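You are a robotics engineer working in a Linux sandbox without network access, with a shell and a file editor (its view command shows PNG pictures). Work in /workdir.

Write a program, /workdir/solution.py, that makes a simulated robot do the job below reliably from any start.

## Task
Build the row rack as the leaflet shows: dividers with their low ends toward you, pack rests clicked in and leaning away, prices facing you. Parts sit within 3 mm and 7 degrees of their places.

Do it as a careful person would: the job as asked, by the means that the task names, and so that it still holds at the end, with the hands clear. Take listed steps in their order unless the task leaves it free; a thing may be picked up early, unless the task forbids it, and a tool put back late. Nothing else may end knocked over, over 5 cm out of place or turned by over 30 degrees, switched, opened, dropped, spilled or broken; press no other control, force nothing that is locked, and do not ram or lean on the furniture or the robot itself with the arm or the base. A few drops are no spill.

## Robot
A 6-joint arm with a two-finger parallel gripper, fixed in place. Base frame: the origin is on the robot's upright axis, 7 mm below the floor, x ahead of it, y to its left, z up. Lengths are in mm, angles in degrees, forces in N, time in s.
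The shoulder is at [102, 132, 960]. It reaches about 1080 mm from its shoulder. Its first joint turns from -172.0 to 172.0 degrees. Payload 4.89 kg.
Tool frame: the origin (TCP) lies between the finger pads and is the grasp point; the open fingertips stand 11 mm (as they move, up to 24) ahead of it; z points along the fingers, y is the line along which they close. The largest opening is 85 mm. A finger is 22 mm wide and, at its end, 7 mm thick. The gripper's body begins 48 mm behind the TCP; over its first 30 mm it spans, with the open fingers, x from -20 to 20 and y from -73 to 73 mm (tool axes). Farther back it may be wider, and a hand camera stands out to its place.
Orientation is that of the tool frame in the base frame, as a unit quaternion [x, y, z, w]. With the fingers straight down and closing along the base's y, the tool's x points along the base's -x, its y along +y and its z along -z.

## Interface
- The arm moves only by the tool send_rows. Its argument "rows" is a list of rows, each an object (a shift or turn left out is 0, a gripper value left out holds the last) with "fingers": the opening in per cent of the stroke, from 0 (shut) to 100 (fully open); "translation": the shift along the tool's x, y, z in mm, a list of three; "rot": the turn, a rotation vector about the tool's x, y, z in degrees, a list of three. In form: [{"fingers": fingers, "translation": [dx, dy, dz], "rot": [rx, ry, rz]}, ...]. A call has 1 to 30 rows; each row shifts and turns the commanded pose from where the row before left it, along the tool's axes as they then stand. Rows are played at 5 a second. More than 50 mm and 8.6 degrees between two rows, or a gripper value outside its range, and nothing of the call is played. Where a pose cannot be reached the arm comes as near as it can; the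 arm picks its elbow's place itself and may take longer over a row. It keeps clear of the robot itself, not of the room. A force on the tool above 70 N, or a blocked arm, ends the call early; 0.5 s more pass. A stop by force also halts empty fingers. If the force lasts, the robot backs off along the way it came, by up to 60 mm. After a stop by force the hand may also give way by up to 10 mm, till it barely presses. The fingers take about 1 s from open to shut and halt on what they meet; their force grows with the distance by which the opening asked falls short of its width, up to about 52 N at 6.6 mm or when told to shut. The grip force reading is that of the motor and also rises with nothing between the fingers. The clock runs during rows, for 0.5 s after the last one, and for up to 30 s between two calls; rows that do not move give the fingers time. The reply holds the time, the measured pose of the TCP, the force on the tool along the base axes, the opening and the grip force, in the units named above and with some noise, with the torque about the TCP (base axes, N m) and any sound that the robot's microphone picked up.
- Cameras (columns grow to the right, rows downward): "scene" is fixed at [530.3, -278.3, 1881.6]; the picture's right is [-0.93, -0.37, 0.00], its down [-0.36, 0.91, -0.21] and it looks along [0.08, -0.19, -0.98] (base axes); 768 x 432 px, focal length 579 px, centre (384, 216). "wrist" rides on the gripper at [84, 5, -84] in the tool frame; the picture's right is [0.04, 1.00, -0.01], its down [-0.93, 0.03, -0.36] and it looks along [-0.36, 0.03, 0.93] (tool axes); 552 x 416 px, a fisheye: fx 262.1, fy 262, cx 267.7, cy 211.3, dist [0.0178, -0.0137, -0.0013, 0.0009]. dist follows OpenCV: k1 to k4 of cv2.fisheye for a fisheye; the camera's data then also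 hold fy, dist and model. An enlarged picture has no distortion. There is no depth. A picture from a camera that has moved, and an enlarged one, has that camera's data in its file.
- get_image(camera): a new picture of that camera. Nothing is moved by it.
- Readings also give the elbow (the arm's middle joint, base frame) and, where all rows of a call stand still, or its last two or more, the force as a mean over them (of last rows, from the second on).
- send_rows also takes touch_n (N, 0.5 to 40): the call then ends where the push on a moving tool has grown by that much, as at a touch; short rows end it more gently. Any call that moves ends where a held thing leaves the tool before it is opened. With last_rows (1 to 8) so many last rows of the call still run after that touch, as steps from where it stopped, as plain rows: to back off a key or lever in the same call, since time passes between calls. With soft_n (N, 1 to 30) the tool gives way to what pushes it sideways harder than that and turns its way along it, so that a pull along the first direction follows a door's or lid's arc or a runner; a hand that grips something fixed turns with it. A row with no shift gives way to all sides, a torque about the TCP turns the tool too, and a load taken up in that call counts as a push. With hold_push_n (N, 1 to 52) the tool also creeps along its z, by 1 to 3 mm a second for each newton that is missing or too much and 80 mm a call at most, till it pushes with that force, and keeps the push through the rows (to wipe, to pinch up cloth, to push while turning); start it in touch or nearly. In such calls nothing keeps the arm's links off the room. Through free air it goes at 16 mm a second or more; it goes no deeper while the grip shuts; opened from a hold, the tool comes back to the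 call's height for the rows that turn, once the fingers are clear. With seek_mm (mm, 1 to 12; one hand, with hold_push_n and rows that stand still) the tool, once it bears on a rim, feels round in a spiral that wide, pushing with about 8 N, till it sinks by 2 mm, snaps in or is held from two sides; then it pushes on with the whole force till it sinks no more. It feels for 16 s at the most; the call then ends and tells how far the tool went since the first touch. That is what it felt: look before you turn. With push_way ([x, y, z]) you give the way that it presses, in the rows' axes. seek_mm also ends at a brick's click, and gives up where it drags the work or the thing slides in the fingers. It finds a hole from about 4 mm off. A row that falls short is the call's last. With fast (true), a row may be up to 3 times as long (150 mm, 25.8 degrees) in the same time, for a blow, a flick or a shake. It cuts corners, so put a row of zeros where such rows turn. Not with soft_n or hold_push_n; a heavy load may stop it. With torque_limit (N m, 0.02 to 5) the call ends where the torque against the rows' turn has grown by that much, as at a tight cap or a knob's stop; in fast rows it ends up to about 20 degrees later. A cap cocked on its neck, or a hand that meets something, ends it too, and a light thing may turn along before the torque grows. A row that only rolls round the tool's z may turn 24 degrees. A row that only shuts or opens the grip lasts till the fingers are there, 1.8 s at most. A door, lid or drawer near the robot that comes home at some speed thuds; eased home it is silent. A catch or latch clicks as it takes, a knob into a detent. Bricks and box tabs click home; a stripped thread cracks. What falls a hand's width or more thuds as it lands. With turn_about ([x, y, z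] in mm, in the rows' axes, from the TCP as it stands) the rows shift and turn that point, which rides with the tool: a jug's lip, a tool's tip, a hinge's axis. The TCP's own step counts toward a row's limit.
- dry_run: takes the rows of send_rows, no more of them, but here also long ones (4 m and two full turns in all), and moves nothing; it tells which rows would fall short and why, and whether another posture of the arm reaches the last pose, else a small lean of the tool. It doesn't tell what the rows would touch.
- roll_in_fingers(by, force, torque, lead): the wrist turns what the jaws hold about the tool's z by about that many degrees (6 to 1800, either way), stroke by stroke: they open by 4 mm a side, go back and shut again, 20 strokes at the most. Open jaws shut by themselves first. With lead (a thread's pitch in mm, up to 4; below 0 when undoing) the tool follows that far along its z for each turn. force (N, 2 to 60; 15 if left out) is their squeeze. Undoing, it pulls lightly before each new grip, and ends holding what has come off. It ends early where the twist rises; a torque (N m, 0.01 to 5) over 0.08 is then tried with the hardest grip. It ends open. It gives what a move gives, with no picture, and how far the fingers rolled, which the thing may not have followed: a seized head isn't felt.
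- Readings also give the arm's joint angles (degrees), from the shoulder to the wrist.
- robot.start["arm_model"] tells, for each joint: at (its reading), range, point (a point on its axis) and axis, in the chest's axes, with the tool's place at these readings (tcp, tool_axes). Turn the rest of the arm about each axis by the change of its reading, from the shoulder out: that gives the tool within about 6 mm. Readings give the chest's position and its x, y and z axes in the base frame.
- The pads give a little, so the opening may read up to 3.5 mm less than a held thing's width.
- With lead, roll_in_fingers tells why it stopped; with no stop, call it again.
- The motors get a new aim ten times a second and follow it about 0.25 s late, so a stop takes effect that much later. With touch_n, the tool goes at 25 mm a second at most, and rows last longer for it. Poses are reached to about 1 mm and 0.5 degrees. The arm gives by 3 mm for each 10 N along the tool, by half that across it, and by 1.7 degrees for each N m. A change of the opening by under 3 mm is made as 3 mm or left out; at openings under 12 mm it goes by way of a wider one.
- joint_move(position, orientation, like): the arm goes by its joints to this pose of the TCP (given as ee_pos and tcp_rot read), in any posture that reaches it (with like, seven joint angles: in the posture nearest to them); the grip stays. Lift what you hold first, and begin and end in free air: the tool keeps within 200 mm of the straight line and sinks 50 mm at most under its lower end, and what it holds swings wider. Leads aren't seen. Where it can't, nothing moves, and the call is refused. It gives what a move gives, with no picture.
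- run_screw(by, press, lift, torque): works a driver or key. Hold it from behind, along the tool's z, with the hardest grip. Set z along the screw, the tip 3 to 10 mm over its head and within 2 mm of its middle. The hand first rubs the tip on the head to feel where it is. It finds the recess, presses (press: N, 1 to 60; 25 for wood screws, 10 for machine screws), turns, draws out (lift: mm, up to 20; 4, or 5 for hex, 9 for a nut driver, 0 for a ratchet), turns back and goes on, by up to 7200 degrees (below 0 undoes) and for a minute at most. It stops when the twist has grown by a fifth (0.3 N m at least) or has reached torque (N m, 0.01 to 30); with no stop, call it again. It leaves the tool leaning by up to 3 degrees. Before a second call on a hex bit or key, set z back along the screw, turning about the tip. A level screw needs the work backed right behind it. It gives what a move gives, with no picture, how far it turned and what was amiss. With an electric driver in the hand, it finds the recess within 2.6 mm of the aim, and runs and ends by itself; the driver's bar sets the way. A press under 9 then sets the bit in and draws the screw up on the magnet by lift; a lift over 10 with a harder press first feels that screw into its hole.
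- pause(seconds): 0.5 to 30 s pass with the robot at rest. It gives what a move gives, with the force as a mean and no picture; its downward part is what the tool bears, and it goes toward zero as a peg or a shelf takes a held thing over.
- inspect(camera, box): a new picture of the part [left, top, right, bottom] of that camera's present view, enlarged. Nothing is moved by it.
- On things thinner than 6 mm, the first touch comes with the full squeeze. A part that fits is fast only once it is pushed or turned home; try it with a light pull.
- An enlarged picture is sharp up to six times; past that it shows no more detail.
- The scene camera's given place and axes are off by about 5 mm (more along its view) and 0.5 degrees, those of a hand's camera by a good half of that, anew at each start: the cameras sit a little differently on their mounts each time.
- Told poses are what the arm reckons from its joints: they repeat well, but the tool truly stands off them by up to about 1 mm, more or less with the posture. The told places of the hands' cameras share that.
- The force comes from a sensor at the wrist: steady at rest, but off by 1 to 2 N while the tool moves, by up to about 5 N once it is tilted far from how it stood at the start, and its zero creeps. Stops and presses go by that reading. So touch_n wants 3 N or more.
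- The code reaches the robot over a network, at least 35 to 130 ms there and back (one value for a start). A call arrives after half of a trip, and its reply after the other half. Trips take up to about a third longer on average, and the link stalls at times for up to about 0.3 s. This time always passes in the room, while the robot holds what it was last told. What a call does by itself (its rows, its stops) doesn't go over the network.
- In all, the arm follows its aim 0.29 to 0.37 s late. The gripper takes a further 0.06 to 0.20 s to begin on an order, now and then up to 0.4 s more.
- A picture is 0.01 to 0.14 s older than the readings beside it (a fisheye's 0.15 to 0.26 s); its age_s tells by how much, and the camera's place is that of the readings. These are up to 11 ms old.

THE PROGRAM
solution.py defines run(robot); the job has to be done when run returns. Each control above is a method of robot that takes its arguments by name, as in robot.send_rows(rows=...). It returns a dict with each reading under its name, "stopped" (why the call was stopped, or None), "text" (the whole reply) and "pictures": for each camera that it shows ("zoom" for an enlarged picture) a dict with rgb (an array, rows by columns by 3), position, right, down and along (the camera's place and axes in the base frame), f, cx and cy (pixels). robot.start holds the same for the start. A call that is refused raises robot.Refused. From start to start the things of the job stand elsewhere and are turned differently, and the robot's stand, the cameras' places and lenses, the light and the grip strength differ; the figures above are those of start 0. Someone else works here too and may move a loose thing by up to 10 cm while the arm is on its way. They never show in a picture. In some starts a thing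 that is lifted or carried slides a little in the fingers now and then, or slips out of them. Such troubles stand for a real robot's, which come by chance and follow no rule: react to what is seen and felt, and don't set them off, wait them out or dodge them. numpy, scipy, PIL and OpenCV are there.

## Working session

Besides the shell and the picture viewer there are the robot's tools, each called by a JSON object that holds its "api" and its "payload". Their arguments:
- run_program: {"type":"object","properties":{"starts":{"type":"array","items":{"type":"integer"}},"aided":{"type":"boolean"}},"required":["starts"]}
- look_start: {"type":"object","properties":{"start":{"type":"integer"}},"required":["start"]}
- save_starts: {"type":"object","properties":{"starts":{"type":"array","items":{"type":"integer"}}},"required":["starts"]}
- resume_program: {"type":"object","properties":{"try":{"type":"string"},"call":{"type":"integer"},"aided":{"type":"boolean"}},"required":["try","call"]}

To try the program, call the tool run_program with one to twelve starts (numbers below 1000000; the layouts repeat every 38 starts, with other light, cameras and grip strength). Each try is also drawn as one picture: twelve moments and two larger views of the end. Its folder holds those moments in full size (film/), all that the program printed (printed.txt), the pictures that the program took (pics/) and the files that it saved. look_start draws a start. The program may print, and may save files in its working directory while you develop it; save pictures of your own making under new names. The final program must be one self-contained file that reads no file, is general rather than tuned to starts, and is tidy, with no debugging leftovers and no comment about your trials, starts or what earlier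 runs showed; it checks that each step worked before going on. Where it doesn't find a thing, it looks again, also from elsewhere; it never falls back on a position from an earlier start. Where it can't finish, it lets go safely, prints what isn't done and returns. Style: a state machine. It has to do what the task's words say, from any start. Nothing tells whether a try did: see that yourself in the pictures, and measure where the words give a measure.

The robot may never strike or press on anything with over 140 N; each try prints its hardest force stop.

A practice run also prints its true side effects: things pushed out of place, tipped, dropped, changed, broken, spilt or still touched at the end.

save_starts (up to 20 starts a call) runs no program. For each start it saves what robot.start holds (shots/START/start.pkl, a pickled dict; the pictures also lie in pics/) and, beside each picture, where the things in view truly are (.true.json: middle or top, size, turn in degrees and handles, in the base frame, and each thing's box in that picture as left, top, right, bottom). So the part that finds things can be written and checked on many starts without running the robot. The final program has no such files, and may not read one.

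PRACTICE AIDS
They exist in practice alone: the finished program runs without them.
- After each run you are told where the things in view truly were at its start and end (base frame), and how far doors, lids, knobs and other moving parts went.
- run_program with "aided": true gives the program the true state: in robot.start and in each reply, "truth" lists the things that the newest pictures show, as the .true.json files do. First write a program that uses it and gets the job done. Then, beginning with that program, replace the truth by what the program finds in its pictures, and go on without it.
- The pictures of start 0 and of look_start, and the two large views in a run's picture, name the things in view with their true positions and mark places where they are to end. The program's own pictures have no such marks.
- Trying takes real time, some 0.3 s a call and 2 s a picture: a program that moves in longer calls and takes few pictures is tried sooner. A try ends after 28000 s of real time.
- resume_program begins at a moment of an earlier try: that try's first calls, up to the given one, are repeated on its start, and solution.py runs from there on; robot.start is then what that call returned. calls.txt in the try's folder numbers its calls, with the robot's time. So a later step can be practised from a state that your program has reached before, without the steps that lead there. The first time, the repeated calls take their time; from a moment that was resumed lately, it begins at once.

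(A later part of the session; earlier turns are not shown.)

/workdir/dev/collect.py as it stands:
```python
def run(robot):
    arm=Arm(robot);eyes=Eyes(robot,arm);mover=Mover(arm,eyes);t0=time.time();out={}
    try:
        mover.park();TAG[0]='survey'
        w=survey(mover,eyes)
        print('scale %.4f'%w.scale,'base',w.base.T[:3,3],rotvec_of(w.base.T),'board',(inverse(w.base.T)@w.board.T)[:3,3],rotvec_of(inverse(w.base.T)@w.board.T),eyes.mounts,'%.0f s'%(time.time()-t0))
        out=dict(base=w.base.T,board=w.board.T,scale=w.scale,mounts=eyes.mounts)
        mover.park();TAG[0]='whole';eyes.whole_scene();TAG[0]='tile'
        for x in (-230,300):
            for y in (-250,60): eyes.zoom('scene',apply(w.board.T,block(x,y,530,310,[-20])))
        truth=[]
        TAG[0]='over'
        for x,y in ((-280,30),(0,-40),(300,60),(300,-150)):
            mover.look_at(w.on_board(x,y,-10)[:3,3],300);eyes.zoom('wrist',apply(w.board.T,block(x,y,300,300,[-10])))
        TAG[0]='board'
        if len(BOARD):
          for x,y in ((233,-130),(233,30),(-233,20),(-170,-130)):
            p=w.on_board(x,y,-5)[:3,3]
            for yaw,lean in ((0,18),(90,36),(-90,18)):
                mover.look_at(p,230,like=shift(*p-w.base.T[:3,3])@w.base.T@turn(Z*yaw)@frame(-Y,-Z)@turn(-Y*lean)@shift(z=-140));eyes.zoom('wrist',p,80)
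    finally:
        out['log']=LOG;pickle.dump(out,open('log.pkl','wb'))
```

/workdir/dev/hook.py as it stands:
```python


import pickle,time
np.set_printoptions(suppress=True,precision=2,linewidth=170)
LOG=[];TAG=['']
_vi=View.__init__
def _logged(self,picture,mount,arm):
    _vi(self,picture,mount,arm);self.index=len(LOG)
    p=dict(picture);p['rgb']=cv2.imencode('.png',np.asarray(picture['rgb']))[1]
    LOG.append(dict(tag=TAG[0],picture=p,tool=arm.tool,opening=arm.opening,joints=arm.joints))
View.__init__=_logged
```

View /tmp/a.png

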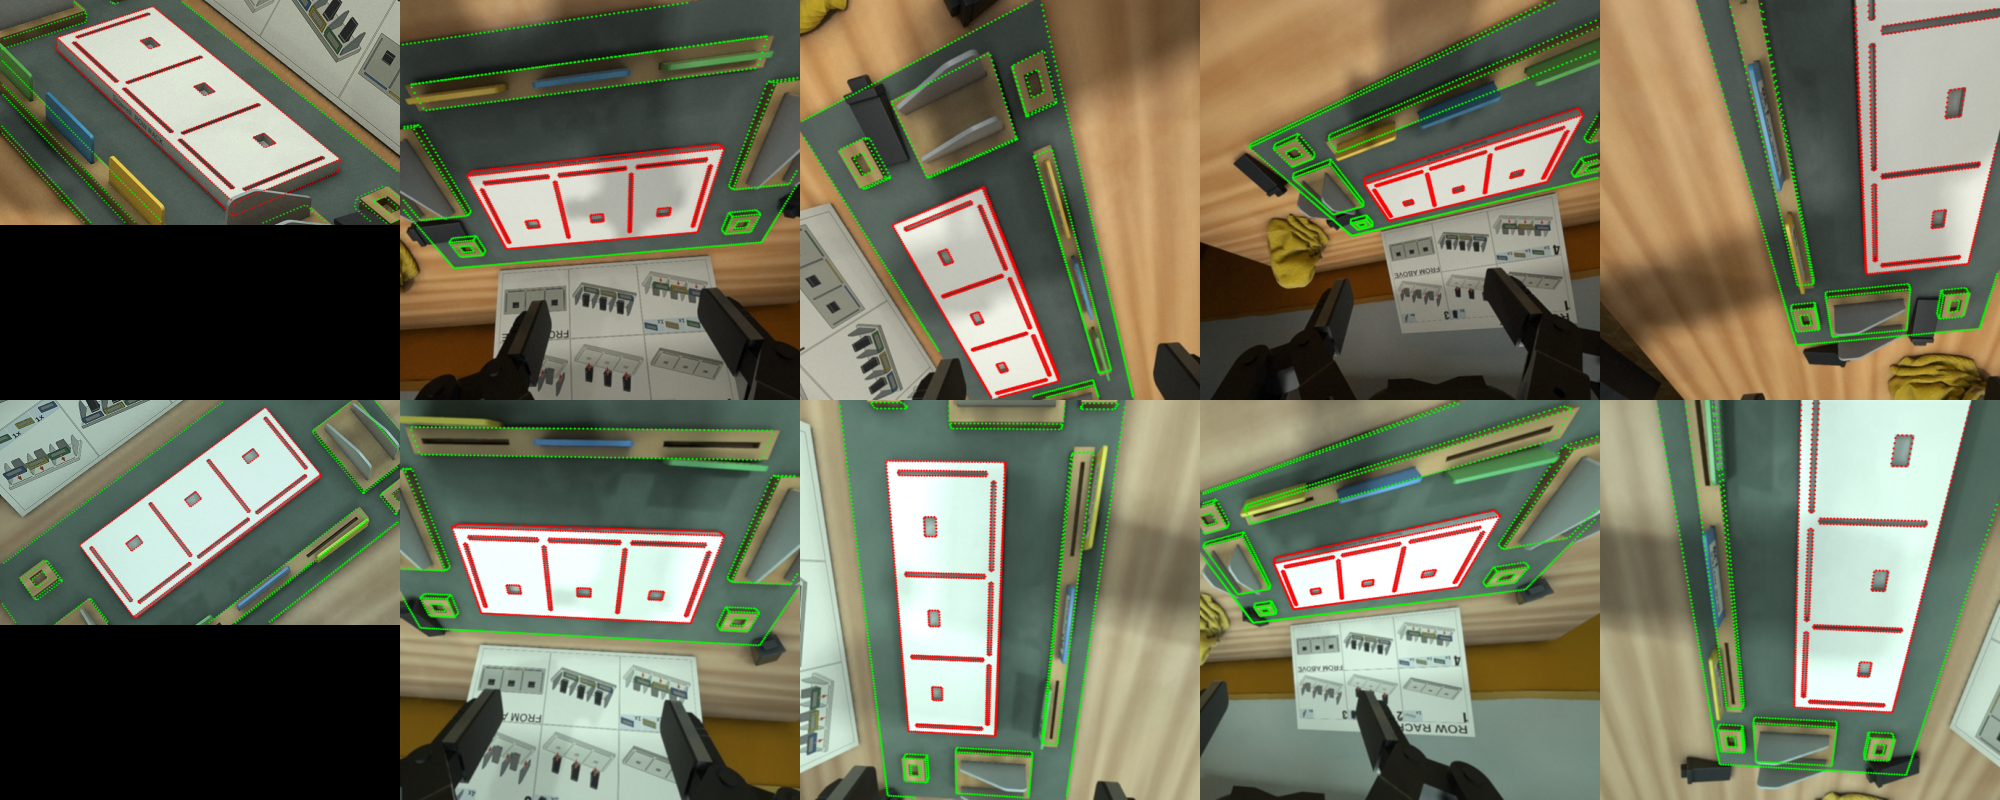

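```bash
cd /workdir && sed -i "s/out\['log'\]=LOG;/out['log']=LOG;out['start']=robot.start;/" dev/collect.py && (cat src/*.py dev/hook.py dev/collect.py; echo "BOARD=[1]") > solution.py
```

```text
(no output)
```

{"api": "run_program", "payload": {"starts": [42,26,13], "aided": true}}

```text
start 42: the program ran to its end; ended at 95 s after 49 calls; force stops 0; side effects: none; picture: runs/020_start42/film.png
truly, at the start (base frame, mm): row divider middle [722.0, 314.0, 796.0], turned 166.0 degrees; row divider middle [711.0, 268.0, 796.0], turned 166.0 degrees; row divider middle [609.0, -139.0, 796.0], turned 166.0 degrees; row divider middle [598.0, -185.0, 796.0], turned 166.0 degrees; price fence middle [581.0, 84.0, 782.0], turned 76.0 degrees; price fence middle [552.0, -32.0, 782.0], turned 76.0 degrees; price fence middle [610.0, 199.0, 782.0], turned 76.0 degrees; pack rest middle [815.0, 351.0, 761.0], turned -156.0 degrees; pack rest middle [675.0, -209.0, 764.0], turned 158.0 degrees; pack rest middle [514.0, -234.0, 756.0], turned -95.0 degrees; row rack parts board middle [688.0, 57.0, 761.0], turned -104.0 degrees; row rack base middle [720.0, 49.0, 766.0], turned -104.0 degrees; row rack leaflet middle [948.0, -10.0, 883.0], turned -105.0 degrees
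truly, at the end (base frame, mm): row divider middle [722.0, 314.0, 796.0], turned 166.0 degrees; row divider middle [711.0, 268.0, 796.0], turned 166.0 degrees; row divider middle [609.0, -139.0, 796.0], turned 166.0 degrees; row divider middle [598.0, -185.0, 796.0], turned 166.0 degrees; price fence middle [581.0, 84.0, 782.0], turned 76.0 degrees; price fence middle [552.0, -32.0, 782.0], turned 76.0 degrees; price fence middle [610.0, 199.0, 782.0], turned 76.0 degrees; pack rest middle [815.0, 351.0, 761.0], turned -156.0 degrees; pack rest middle [675.0, -209.0, 764.0], turned 158.0 degrees; pack rest middle [514.0, -234.0, 756.0], turned -95.0 degrees; row rack parts board middle [688.0, 57.0, 761.0], turned -104.0 degrees; row rack base middle [720.0, 49.0, 766.0], turned -104.0 degrees; row rack leaflet middle [948.0, -10.0, 883.0], turned -105.0 degrees
scale 1.0027 base [720.1   49.56 774.79] [   0.05    0.08 -104.22] board [-0.03  0.12  0.02] [ 0.09 -0.03 -0.03] {'wrist': array([-2.88,  2.42, -1.53,  0.22,  0.05,  0.03]), 'scene': array([ -5.44,  -3.23, -13.21,  -0.23,  -0.14,   0.05])} 15 s

start 26: the program ran to its end; ended at 99 s after 50 calls; force stops 0; side effects: none; picture: runs/020_start26/film.png
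truly, at the start (base frame, mm): row divider middle [838.0, -198.0, 793.0], turned 143.0 degrees; row divider middle [810.0, -236.0, 793.0], turned 143.0 degrees; row divider middle [560.0, -572.0, 793.0], turned 143.0 degrees; row divider middle [531.0, -610.0, 793.0], turned 143.0 degrees; price fence middle [620.0, -356.0, 779.0], turned 53.0 degrees; price fence middle [534.0, -448.0, 776.0], turned 52.0 degrees; price fence middle [704.0, -267.0, 776.0], turned 51.0 degrees; pack rest middle [1016.0, -266.0, 758.0], turned 85.0 degrees; pack rest middle [639.0, -712.0, 761.0], turned 65.0 degrees; pack rest middle [384.0, -568.0, 753.0], turned 43.0 degrees
truly, at the end (base frame, mm): row divider middle [838.0, -198.0, 793.0], turned 143.0 degrees; row divider middle [810.0, -236.0, 793.0], turned 143.0 degrees; row divider middle [560.0, -572.0, 793.0], turned 143.0 degrees; row divider middle [531.0, -610.0, 793.0], turned 143.0 degrees; price fence middle [620.0, -356.0, 779.0], turned 53.0 degrees; price fence middle [534.0, -448.0, 776.0], turned 52.0 degrees; price fence middle [704.0, -267.0, 776.0], turned 51.0 degrees; pack rest middle [1016.0, -266.0, 758.0], turned 85.0 degrees; pack rest middle [639.0, -712.0, 761.0], turned 65.0 degrees; pack rest middle [384.0, -568.0, 753.0], turned 43.0 degrees; row rack parts board middle [708.0, -421.0, 758.0], turned -127.0 degrees; row rack base middle [734.0, -441.0, 763.0], turned -127.0 degrees; row rack leaflet middle [931.0, -585.0, 873.0], turned -127.0 degrees
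scale 0.9980 base [ 733.58 -440.77  771.  ] [   0.06    0.09 -126.8 ] board [-0.06  0.39  0.26] [ 0.06 -0.1  -0.06] {'wrist': array([-0.01, -0.25, -6.52,  0.05, -0.4 ,  0.19]), 'scene': array([ 8.  ,  5.69, -2.88,  0.34, -0.18,  0.07])} 16 s

start 13: the program ran to its end; ended at 102 s after 49 calls; force stops 0; side effects: none; picture: runs/020_start13/film.png
truly, at the start (base frame, mm): row divider middle [722.0, 211.0, 793.0], turned 166.0 degrees; row divider middle [710.0, 162.0, 793.0], turned 166.0 degrees; row divider middle [603.0, -262.0, 793.0], turned 166.0 degrees; row divider middle [590.0, -310.0, 793.0], turned 166.0 degrees; price fence middle [574.0, -29.0, 779.0], turned 76.0 degrees; price fence middle [544.0, -150.0, 779.0], turned 76.0 degrees; price fence middle [605.0, 91.0, 779.0], turned 76.0 degrees; pack rest middle [930.0, 207.0, 755.0], turned 46.0 degrees; pack rest middle [700.0, -374.0, 760.0], turned -77.0 degrees; pack rest middle [452.0, -275.0, 756.0], turned 20.0 degrees; yellow t-shirt middle [685.0, -523.0, 781.0], its own corners (two of the hem, then the upper outer ends) [[607.0, -493.0, 746.0], [699.0, -498.0, 746.0], [677.0, -626.0, 745.0], [647.0, -437.0, 745.0]], the middle of its top edge [754.0, -612.0, 751.0], 17% lying open
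truly, at the end (base frame, mm): row divider middle [722.0, 211.0, 793.0], turned 166.0 degrees; row divider middle [710.0, 162.0, 793.0], turned 166.0 degrees; row divider middle [603.0, -262.0, 793.0], turned 166.0 degrees; row divider middle [590.0, -310.0, 793.0], turned 166.0 degrees; price fence middle [574.0, -29.0, 779.0], turned 76.0 degrees; price fence middle [544.0, -150.0, 779.0], turned 76.0 degrees; price fence middle [605.0, 91.0, 779.0], turned 76.0 degrees; pack rest middle [930.0, 207.0, 755.0], turned 46.0 degrees; pack rest middle [700.0, -374.0, 760.0], turned -77.0 degrees; pack rest middle [452.0, -275.0, 756.0], turned 20.0 degrees; row rack parts board middle [685.0, -57.0, 757.0], turned -104.0 degrees; row rack base middle [719.0, -66.0, 762.0], turned -104.0 degrees; row rack leaflet middle [954.0, -109.0, 870.0], turned -104.0 degrees
scale 1.0413 base [719.41 -64.75 771.37] [   0.08   -0.06 -104.14] board [0.13 0.17 0.33] [ 0.08 -0.01  0.02] {'wrist': array([ 1.9 , -0.2 , -1.94, -0.02,  0.02,  0.07]), 'scene': array([-8.78,  2.59, -6.78, -0.  ,  0.26, -0.77])} 16 s
```

```bash
cd /workdir && ls && wc -l src/*.py dev/*.py
```

```text
dev
lay.py
mont.py
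ortho_all.py
pics
runs
shots
solution.py
src
start0
  197 src/10_geom.py
  168 src/20_arm.py
  257 src/30_vision.py
   38 src/40_kit.py
  185 src/50_world.py
   80 src/60_survey.py
   92 dev/arm_old.py
   22 dev/collect.py
   47 dev/ex2_lib.py
   45 dev/ex3.py
    9 dev/ex3_lib.py
   20 dev/ex4.py
   29 dev/ex5.py
   53 dev/ex6.py
   49 dev/ex_base.py
   29 dev/fit1.py
   29 dev/fit2.py
    6 dev/fit3.py
  147 dev/geom_old.py
   11 dev/hook.py
    9 dev/layouts.py
   15 dev/leaf.py
   28 dev/lib.py
   15 dev/ortho.py
    4 dev/rep.py
   66 dev/shapefit.py
    8 dev/t_base.py
   11 dev/t_survey.py
   12 dev/tops.py
 1681 total
```

```bash
cd /workdir && cat src/10_geom.py src/20_arm.py
```

```text
import functools
import itertools

import cv2
import numpy as np
from scipy import ndimage
from scipy.spatial import ConvexHull
from scipy.spatial.transform import Rotation

X, Y, Z = np.eye(3)


class Trouble(Exception):
    """A step did not work out."""


class Dropped(Trouble):
    """The part is no longer between the fingers."""


# --------------------------------------------------------------------------- poses (4 x 4, mm and degrees)

def unit(v):
    v = np.asarray(v, float)
    return v / np.maximum(np.linalg.norm(v, axis=-1, keepdims=True), 1e-9)


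def dot(a, b):
    return (a * b).sum(axis=-1)


def ramp(value, zero, one):
    return np.clip((value - zero) / (one - zero), 0, 1)


def pose(rotation=None, position=(0, 0, 0)):
    T = np.eye(4)
    if rotation is not None:
        T[:3, :3] = rotation
    T[:3, 3] = position
    return T


def frame(x, z, position=(0, 0, 0)):
    return pose(np.column_stack([x, np.cross(z, x), z]), position)


def shift(x=0.0, y=0.0, z=0.0):
    return pose(None, (x, y, z))


def turn(rotvec):
    return pose(cv2.Rodrigues(np.radians(np.asarray(rotvec, float)))[0])


def rotvec_of(T):
    return Rotation.from_matrix(T[:3, :3]).as_rotvec(degrees=True)


def twist(six):
    """The pose made of a shift (first three values) and a rotation vector (next three)."""
    return shift(*six[:3]) @ turn(six[3:6])


def inverse(T):
    return np.linalg.inv(T)


def apply(T, points):
    """Points moved by one pose, or by each of a stack of poses."""
    moved = np.asarray(points, float) @ np.swapaxes(T[..., :3, :3], -1, -2)
    return moved + (T[:, None, :3, 3] if T.ndim == 3 and moved.ndim == 3 else T[..., :3, 3])


def gap(A, B):
    """Distance and angle between two poses."""
    D = inverse(A) @ B
    return np.linalg.norm(D[:3, 3]), np.degrees(np.arccos(np.clip((np.trace(D) - 2) / 2, -1, 1)))


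def blend(A, B, share):
    T = A @ turn(share * rotvec_of(inverse(A) @ B))
    T[:3, 3] = A[:3, 3] + share * (B[:3, 3] - A[:3, 3])
    return T


def heading(v):
    return np.degrees(np.arctan2(v[1], v[0]))


def angle_between(a, b):
    return np.degrees(np.arccos(np.clip(dot(unit(a), unit(b)), -1, 1)))


def grid(x, y, z):
    return np.array(list(itertools.product(x, y, z)), float)


def disc(radius, step):
    """Level offsets within a radius."""
    steps = np.arange(-(radius // step), radius // step + 1) * step
    offsets = grid(steps, steps, [0])
    return offsets[np.linalg.norm(offsets, axis=1) <= radius]


# --------------------------------------------------------------------------- shapes

def block(cx, cy, length, width, z):
    return grid((cx - length / 2, cx + length / 2), (cy - width / 2, cy + width / 2), z)


def rim(cx, cy, length, width, z):
    return block(cx, cy, length, width, (z,))[[0, 1, 3, 2]]


def rounded(corners):
    """Outline of a convex polygon given as (x, y, corner radius)."""
    corners = np.array(corners, float)
    outline = []
    for i, (x, y, radius) in enumerate(corners):
        here = np.array([x, y])
        a, b = unit(corners[i - 1, :2] - here), unit(corners[(i + 1) % len(corners), :2] - here)
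        half = np.arccos(a @ b) / 2
        centre = here + unit(a + b) * radius / np.sin(half)
        first, last = (here + d * radius / np.tan(half) - centre for d in (a, b))
        outline += [centre + radius * unit(first + t * (last - first)) for t in np.linspace(0, 1, 5 if radius else 1)]
    return np.array(outline)


class Shape:
    """Convex solids with holes in their tops, and points along the edges that a camera can make out."""

    def __init__(self, solids, rims=(), spacing=3.0, scale=1.0):
        self.solids = [scale * np.asarray(solid, float) for solid in solids]
        self.rims = [scale * loop for loop in rims]
        self.corners = np.vstack(self.solids)
        self.middle = (self.corners.min(axis=0) + self.corners.max(axis=0)) / 2
        self.radius = np.linalg.norm(self.corners - self.middle, axis=1).max()
        self.planes, edges = [], []
        for solid in self.solids:
            hull = ConvexHull(solid)
            self.planes.append(np.unique(hull.equations.round(5), axis=0))
            for i, j in ((i, j) for i, row in enumerate(hull.neighbors) for j in row if j > i):
                first, second = hull.equations[i, :3], hull.equations[j, :3]
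                if first @ second < 0.9999:
                    a, b = np.intersect1d(hull.simplices[i], hull.simplices[j])
                    edges.append((solid[a], solid[b], first, second))
        for loop in self.rims:
            edges += [(a, b, Z, unit(np.cross(b - a, Z))) for a, b in zip(loop, np.roll(loop, -1, axis=0))]
        rows = []
        for a, b, first, second in edges:
            count = int(round(np.linalg.norm(b - a) / spacing))
            rows += [(a + (b - a) * (i + 0.5) / count, unit(b - a), first, second) for i in range(count)]
        self.points, self.tangents, self.side_a, self.side_b = (np.array(column) for column in zip(*rows))
        self.sharp = dot(self.side_a, self.side_b) < 0.85
        self.on_top = np.maximum(self.side_a[:, 2], self.side_b[:, 2]) > 0.999

    def distance(self, points):
        """About how far points (in the shape's frame) lie outside the shape; negative inside."""
        return np.min([(points @ p[:, :3].T + p[:, 3]).max(axis=-1) for p in self.planes], axis=0)

    def hides(self, eye, points, grow=-0.15):
        """Which points (in the shape's frame) the shape hides from the eye."""
        hidden = False
        for planes in self.planes:
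            start = points @ planes[:, :3].T + planes[:, 3] - grow
            slope = (eye - points) @ planes[:, :3].T + 1e-9
            cross = -start / slope
            enter = np.where(slope < 0, cross, 0).max(axis=-1, initial=0)
            leave = np.where(slope > 0, cross, 1).min(axis=-1)
            hidden = hidden | ((enter < leave) & (leave < 1))
        return hidden

    def salience(self, eye):
        """How well each edge point shows from the eye: 1 on an outline, less on a crease, 0 if hidden."""
        sight = unit(eye - self.points)
        a, b = dot(sight, self.side_a), dot(sight, self.side_b)
        shown = (np.maximum(a, b) > 0) & ~self.hides(eye, self.points)
        return shown * np.where(np.minimum(a, b) < 0, 1.0, 0.4 * self.sharp)


class Thing:
    """A shape at a pose."""

    def __init__(self, shape, T):
        self.shape, self.T = shape, T

    @property
    def middle(self):
        return apply(self.T, self.shape.middle)

    def hides(self, eye, points, grow=0.3):
        eye, points = (apply(inverse(self.T), p) for p in (eye, points))
        near = np.linalg.norm(np.cross(unit(points - eye), self.shape.middle - eye), axis=-1) < self.shape.radius + grow
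        if near.any():
            near[near] = self.shape.hides(eye, points[near], grow)
        return near


# --------------------------------------------------------------------------- the arm and the hand

STROKE = 85.0                 # largest opening of the fingers
ROW_MM, ROW_DEG = 40.0, 7.5   # longest step of one row
LINK_RADIUS = 62.0            # spheres of this size wrap the forearm and the wrist
STILL = {"translation": [0, 0, 0]}


class Kinematics:
    """Closed-form kinematics of the six-joint arm, elbow up, for stacks of poses; lengths from the arm model."""

    def __init__(self, start):
        model = start["arm_model"]
        points = np.delete(np.array(model["point"], float), 2, axis=0) + start["chest position"]
        axes = unit(np.delete(np.array(model["axis"], float), 2, axis=0))
        tcp = np.array(model["tcp"]) + start["chest position"]
        self.origin = points[0]
        self.upper, self.fore = (np.linalg.norm(np.cross(points[i + 1] - points[i], axes[1])) for i in (1, 2))
        self.side = (points[4] - self.origin) @ axes[1]
        self.link = abs((tcp - points[4]) @ axes[4])
        self.tool = (tcp - points[4]) @ axes[5]
        self.low, self.high = np.delete(np.array(model["range"], float), 2, axis=0).T + [[2.5], [-2.5]]
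        self.low[[2, 4]], self.high[4] = (14.0, 18.0), 162.0   # clear of the stretched elbow and wrist

    @staticmethod
    def _axes(q1, pitch):
        out = np.cos(q1)[:, None] * X + np.sin(q1)[:, None] * Y
        return out, np.cross(Z, out), out * np.cos(pitch)[:, None] - Z * np.sin(pitch)[:, None]

    def _links(self, q):
        q1, q2, q3, q4 = np.radians(q[:, :4]).T
        out, across, link = self._axes(q1, q2 + q3 - q4)
        elbow = self.origin + self.upper * (out * np.sin(q2)[:, None] + Z * np.cos(q2)[:, None])
        wrist = elbow + self.fore * (out * np.sin(q2 + q3)[:, None] + Z * np.cos(q2 + q3)[:, None])
        return elbow, wrist, across, link

    def forward(self, q):
        _, wrist, across, link = self._links(q)
        q5, q6 = np.radians(q[:, 4:]).T[..., None]
        z = across * np.cos(q5) - np.cross(link, across) * np.sin(q5)
        x = -link * np.cos(q6) - np.cross(z, link) * np.sin(q6)
        tcp = wrist + self.side * across + self.link * link + self.tool * z
        return np.array([frame(*row) for row in zip(x, z, tcp)])

    def solve(self, poses):
        """Joint angles for tool poses, and the degrees left to the nearest limit (negative: out of reach)."""
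        x, y, z, tcp = np.moveaxis(poses[:, :3], 2, 0)
        centre = tcp - self.tool * z - self.origin
        radius = np.maximum(np.hypot(centre[:, 0], centre[:, 1]), self.side)
        q1 = np.arctan2(centre[:, 1], centre[:, 0]) - np.arcsin(self.side / radius)
        pitch = np.arctan2(-z[:, 0] * np.cos(q1) - z[:, 1] * np.sin(q1), -z[:, 2])
        out, across, link = self._axes(q1, pitch)
        far, up = dot(centre - self.link * link, out), (centre - self.link * link)[:, 2]
        bend = np.clip((far ** 2 + up ** 2 - self.upper ** 2 - self.fore ** 2) / (2 * self.upper * self.fore), -1, 1)
        q3 = np.arccos(bend)
        q2 = np.arctan2(far, up) - np.arctan2(self.fore * np.sin(q3), self.upper + self.fore * bend)
        q5, q6 = np.arccos(np.clip(dot(z, across), -1, 1)), np.arctan2(dot(y, link), -dot(x, link))
        q = np.degrees(np.column_stack([q1, q2, q3, q2 + q3 - pitch, q5, q6]))
        off_stand = np.minimum(far - 140, np.maximum(up + 103, far - 300)) / 3   # the wrist clears the robot's stand
        return q, np.minimum(np.minimum(q - self.low, self.high - q).min(axis=1), off_stand)

    def spheres(self, q):
        """Centres of the spheres along the forearm and the wrist."""
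        elbow, wrist, across, link = self._links(q)
        centres = [elbow + t * (wrist - elbow) for t in np.linspace(0, 1, 7)]
        centres += [wrist + 0.5 * self.side * across]
        centres += [wrist + self.side * across + t * self.link * link for t in (0, 0.5, 1)]
        return np.stack(centres, axis=1)


def tip_ahead(opening):
    """How far the fingertips stand ahead of the TCP."""
    return np.sqrt(57.15 ** 2 - (opening / 2 - 5.3) ** 2) - 32.6


class Hand:
    """The gripper's outline in the tool frame, with the fingers anywhere between two openings."""

    def __init__(self, camera, narrow, wide):
        def fingers(profile):
            return [[(s * x, side * (opening / 2 + y), tip_ahead(opening) - back)
                     for opening in (narrow, wide) for x, y, back in profile for s in (-1, 1)] for side in (-1, 1)]

        pads = fingers([(11, 0, 0), (11, 7, 0), (11, 0, 38), (11, 7, 38)])
        backs = fingers([(7.5, 7, 5), (7.5, 13, 11), (7.5, 7, 50), (7.5, 31, 45), (7.5, 33, 52)])
        links = fingers([(19.5, 0, 41), (19.5, 5, 37), (19.5, 13, 38), (13.5, 32, 45), (19.5, 0, 52)])
        links = [np.vstack([link, grid((-19.5, 19.5), (side * 8, side * 68), [-85])])
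                 for link, side in zip(links, (-1, 1))]
        ring = np.radians(np.arange(0, 360, 22.5))
        body = [[(r * np.cos(a), r * np.sin(a), z) for a in ring for r, z in ((43, -80), (43, -190), (46, -290))],
                np.vstack([block(0, 0, 60, 50, [-48]), block(0, 0, 86, 70, [-56, -80])]),
                grid((-55, -30), (-14, 14), (-115, -74)),
                grid((30, camera[0] + 24), (camera[1] - 17, camera[1] + 17), (camera[2] - 30, camera[2] + 9))]
        self.shape = Shape(pads + backs + links + body, spacing=50)
        near, far = Shape(pads + backs, spacing=4), Shape(links + body, spacing=14)
        self.finger_points, self.body_points = (np.vstack([s.points, s.corners]) for s in (near, far))


class Arm:
    """Sends the tool along poses and keeps the newest readings."""

    def __init__(self, robot):
        self.robot = robot
        self.kinematics = Kinematics(robot.start)
        self.read(robot.start)
        self.aim, self.doubt = self.tool, 0.0   # the commanded pose, and how little it is to be trusted
        self.camera = inverse(self.tool) @ camera_pose(robot.start["pictures"]["wrist"])
        self._hand = functools.lru_cache(None)(functools.partial(Hand, self.camera[:3, 3]))

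    def hand(self, narrow, wide=None):
        return self._hand(round(narrow), round(narrow if wide is None else wide))

    def read(self, reply):
        self.tool = pose(Rotation.from_quat(reply["tcp_rot"]).as_matrix(), reply["ee_pos"])
        self.joints = np.delete(np.array(reply["joint angles"], float), 2)
        self.force = np.array(reply.get("mean force", reply["force"]), float)
        self.opening = reply["opening"]
        self.stopped = reply.get("stopped") or ""
        self.heard = str(reply.get("heard", ""))

    def send(self, rows, **options):
        try:
            reply = self.robot.send_rows(rows=rows, **options)
        except self.robot.Refused as refusal:
            raise Trouble(f"a move was refused ({refusal})") from refusal
        self.read(reply)
        if self.stopped or "hold_push_n" in options or "out of reach" in reply["text"]:
            self.aim, self.doubt = self.tool, 1.0
        if "left the tool" in self.stopped:
            raise Dropped("the part slipped out of the fingers")
        if "out of reach" in reply["text"]:
            raise Trouble("the arm fell short of its aim")
        if self.stopped and not options:
            raise Trouble(f"the arm was {self.stopped}")

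    def follow(self, poses, opening=None, settle=2, **options):
        """Passes through the poses, one row each, and tells whether a touch ended the move."""
        rows = []
        for before, after in zip([self.aim, *poses], poses):
            step = inverse(before) @ after
            rows.append({"translation": step[:3, 3].tolist(), "rot": rotvec_of(step).tolist()})
        if opening is not None:
            rows[0]["fingers"] = 100 * min(opening / STROKE, 1.0)
        rows += [STILL] * settle
        for i in range(0, len(rows), 30):
            self.send(rows[i:i + 30], **options)
            if self.stopped:
                return True
            self.aim = poses[:i + 30][-1]
        return False

    def steps(self, start, end, mm=ROW_MM):
        distance, angle = gap(start, end)
        count = int(max(distance / mm, angle / ROW_DEG)) + 1
        return [blend(start, end, (i + 1) / count) for i in range(count)]

    def line(self, T, mm=15.0, **options):
        return self.follow(self.steps(self.aim, T, mm), **options)

    def settle_aim(self):
        """In free air the tool stands where it is commanded, so its readings correct a doubtful aim."""
        self.aim = blend(self.aim, self.tool, self.doubt)
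        self.doubt /= 1 + self.doubt

    def grip(self, opening):
        self.send([{"fingers": 100 * min(opening / STROKE, 1.0)}])
```

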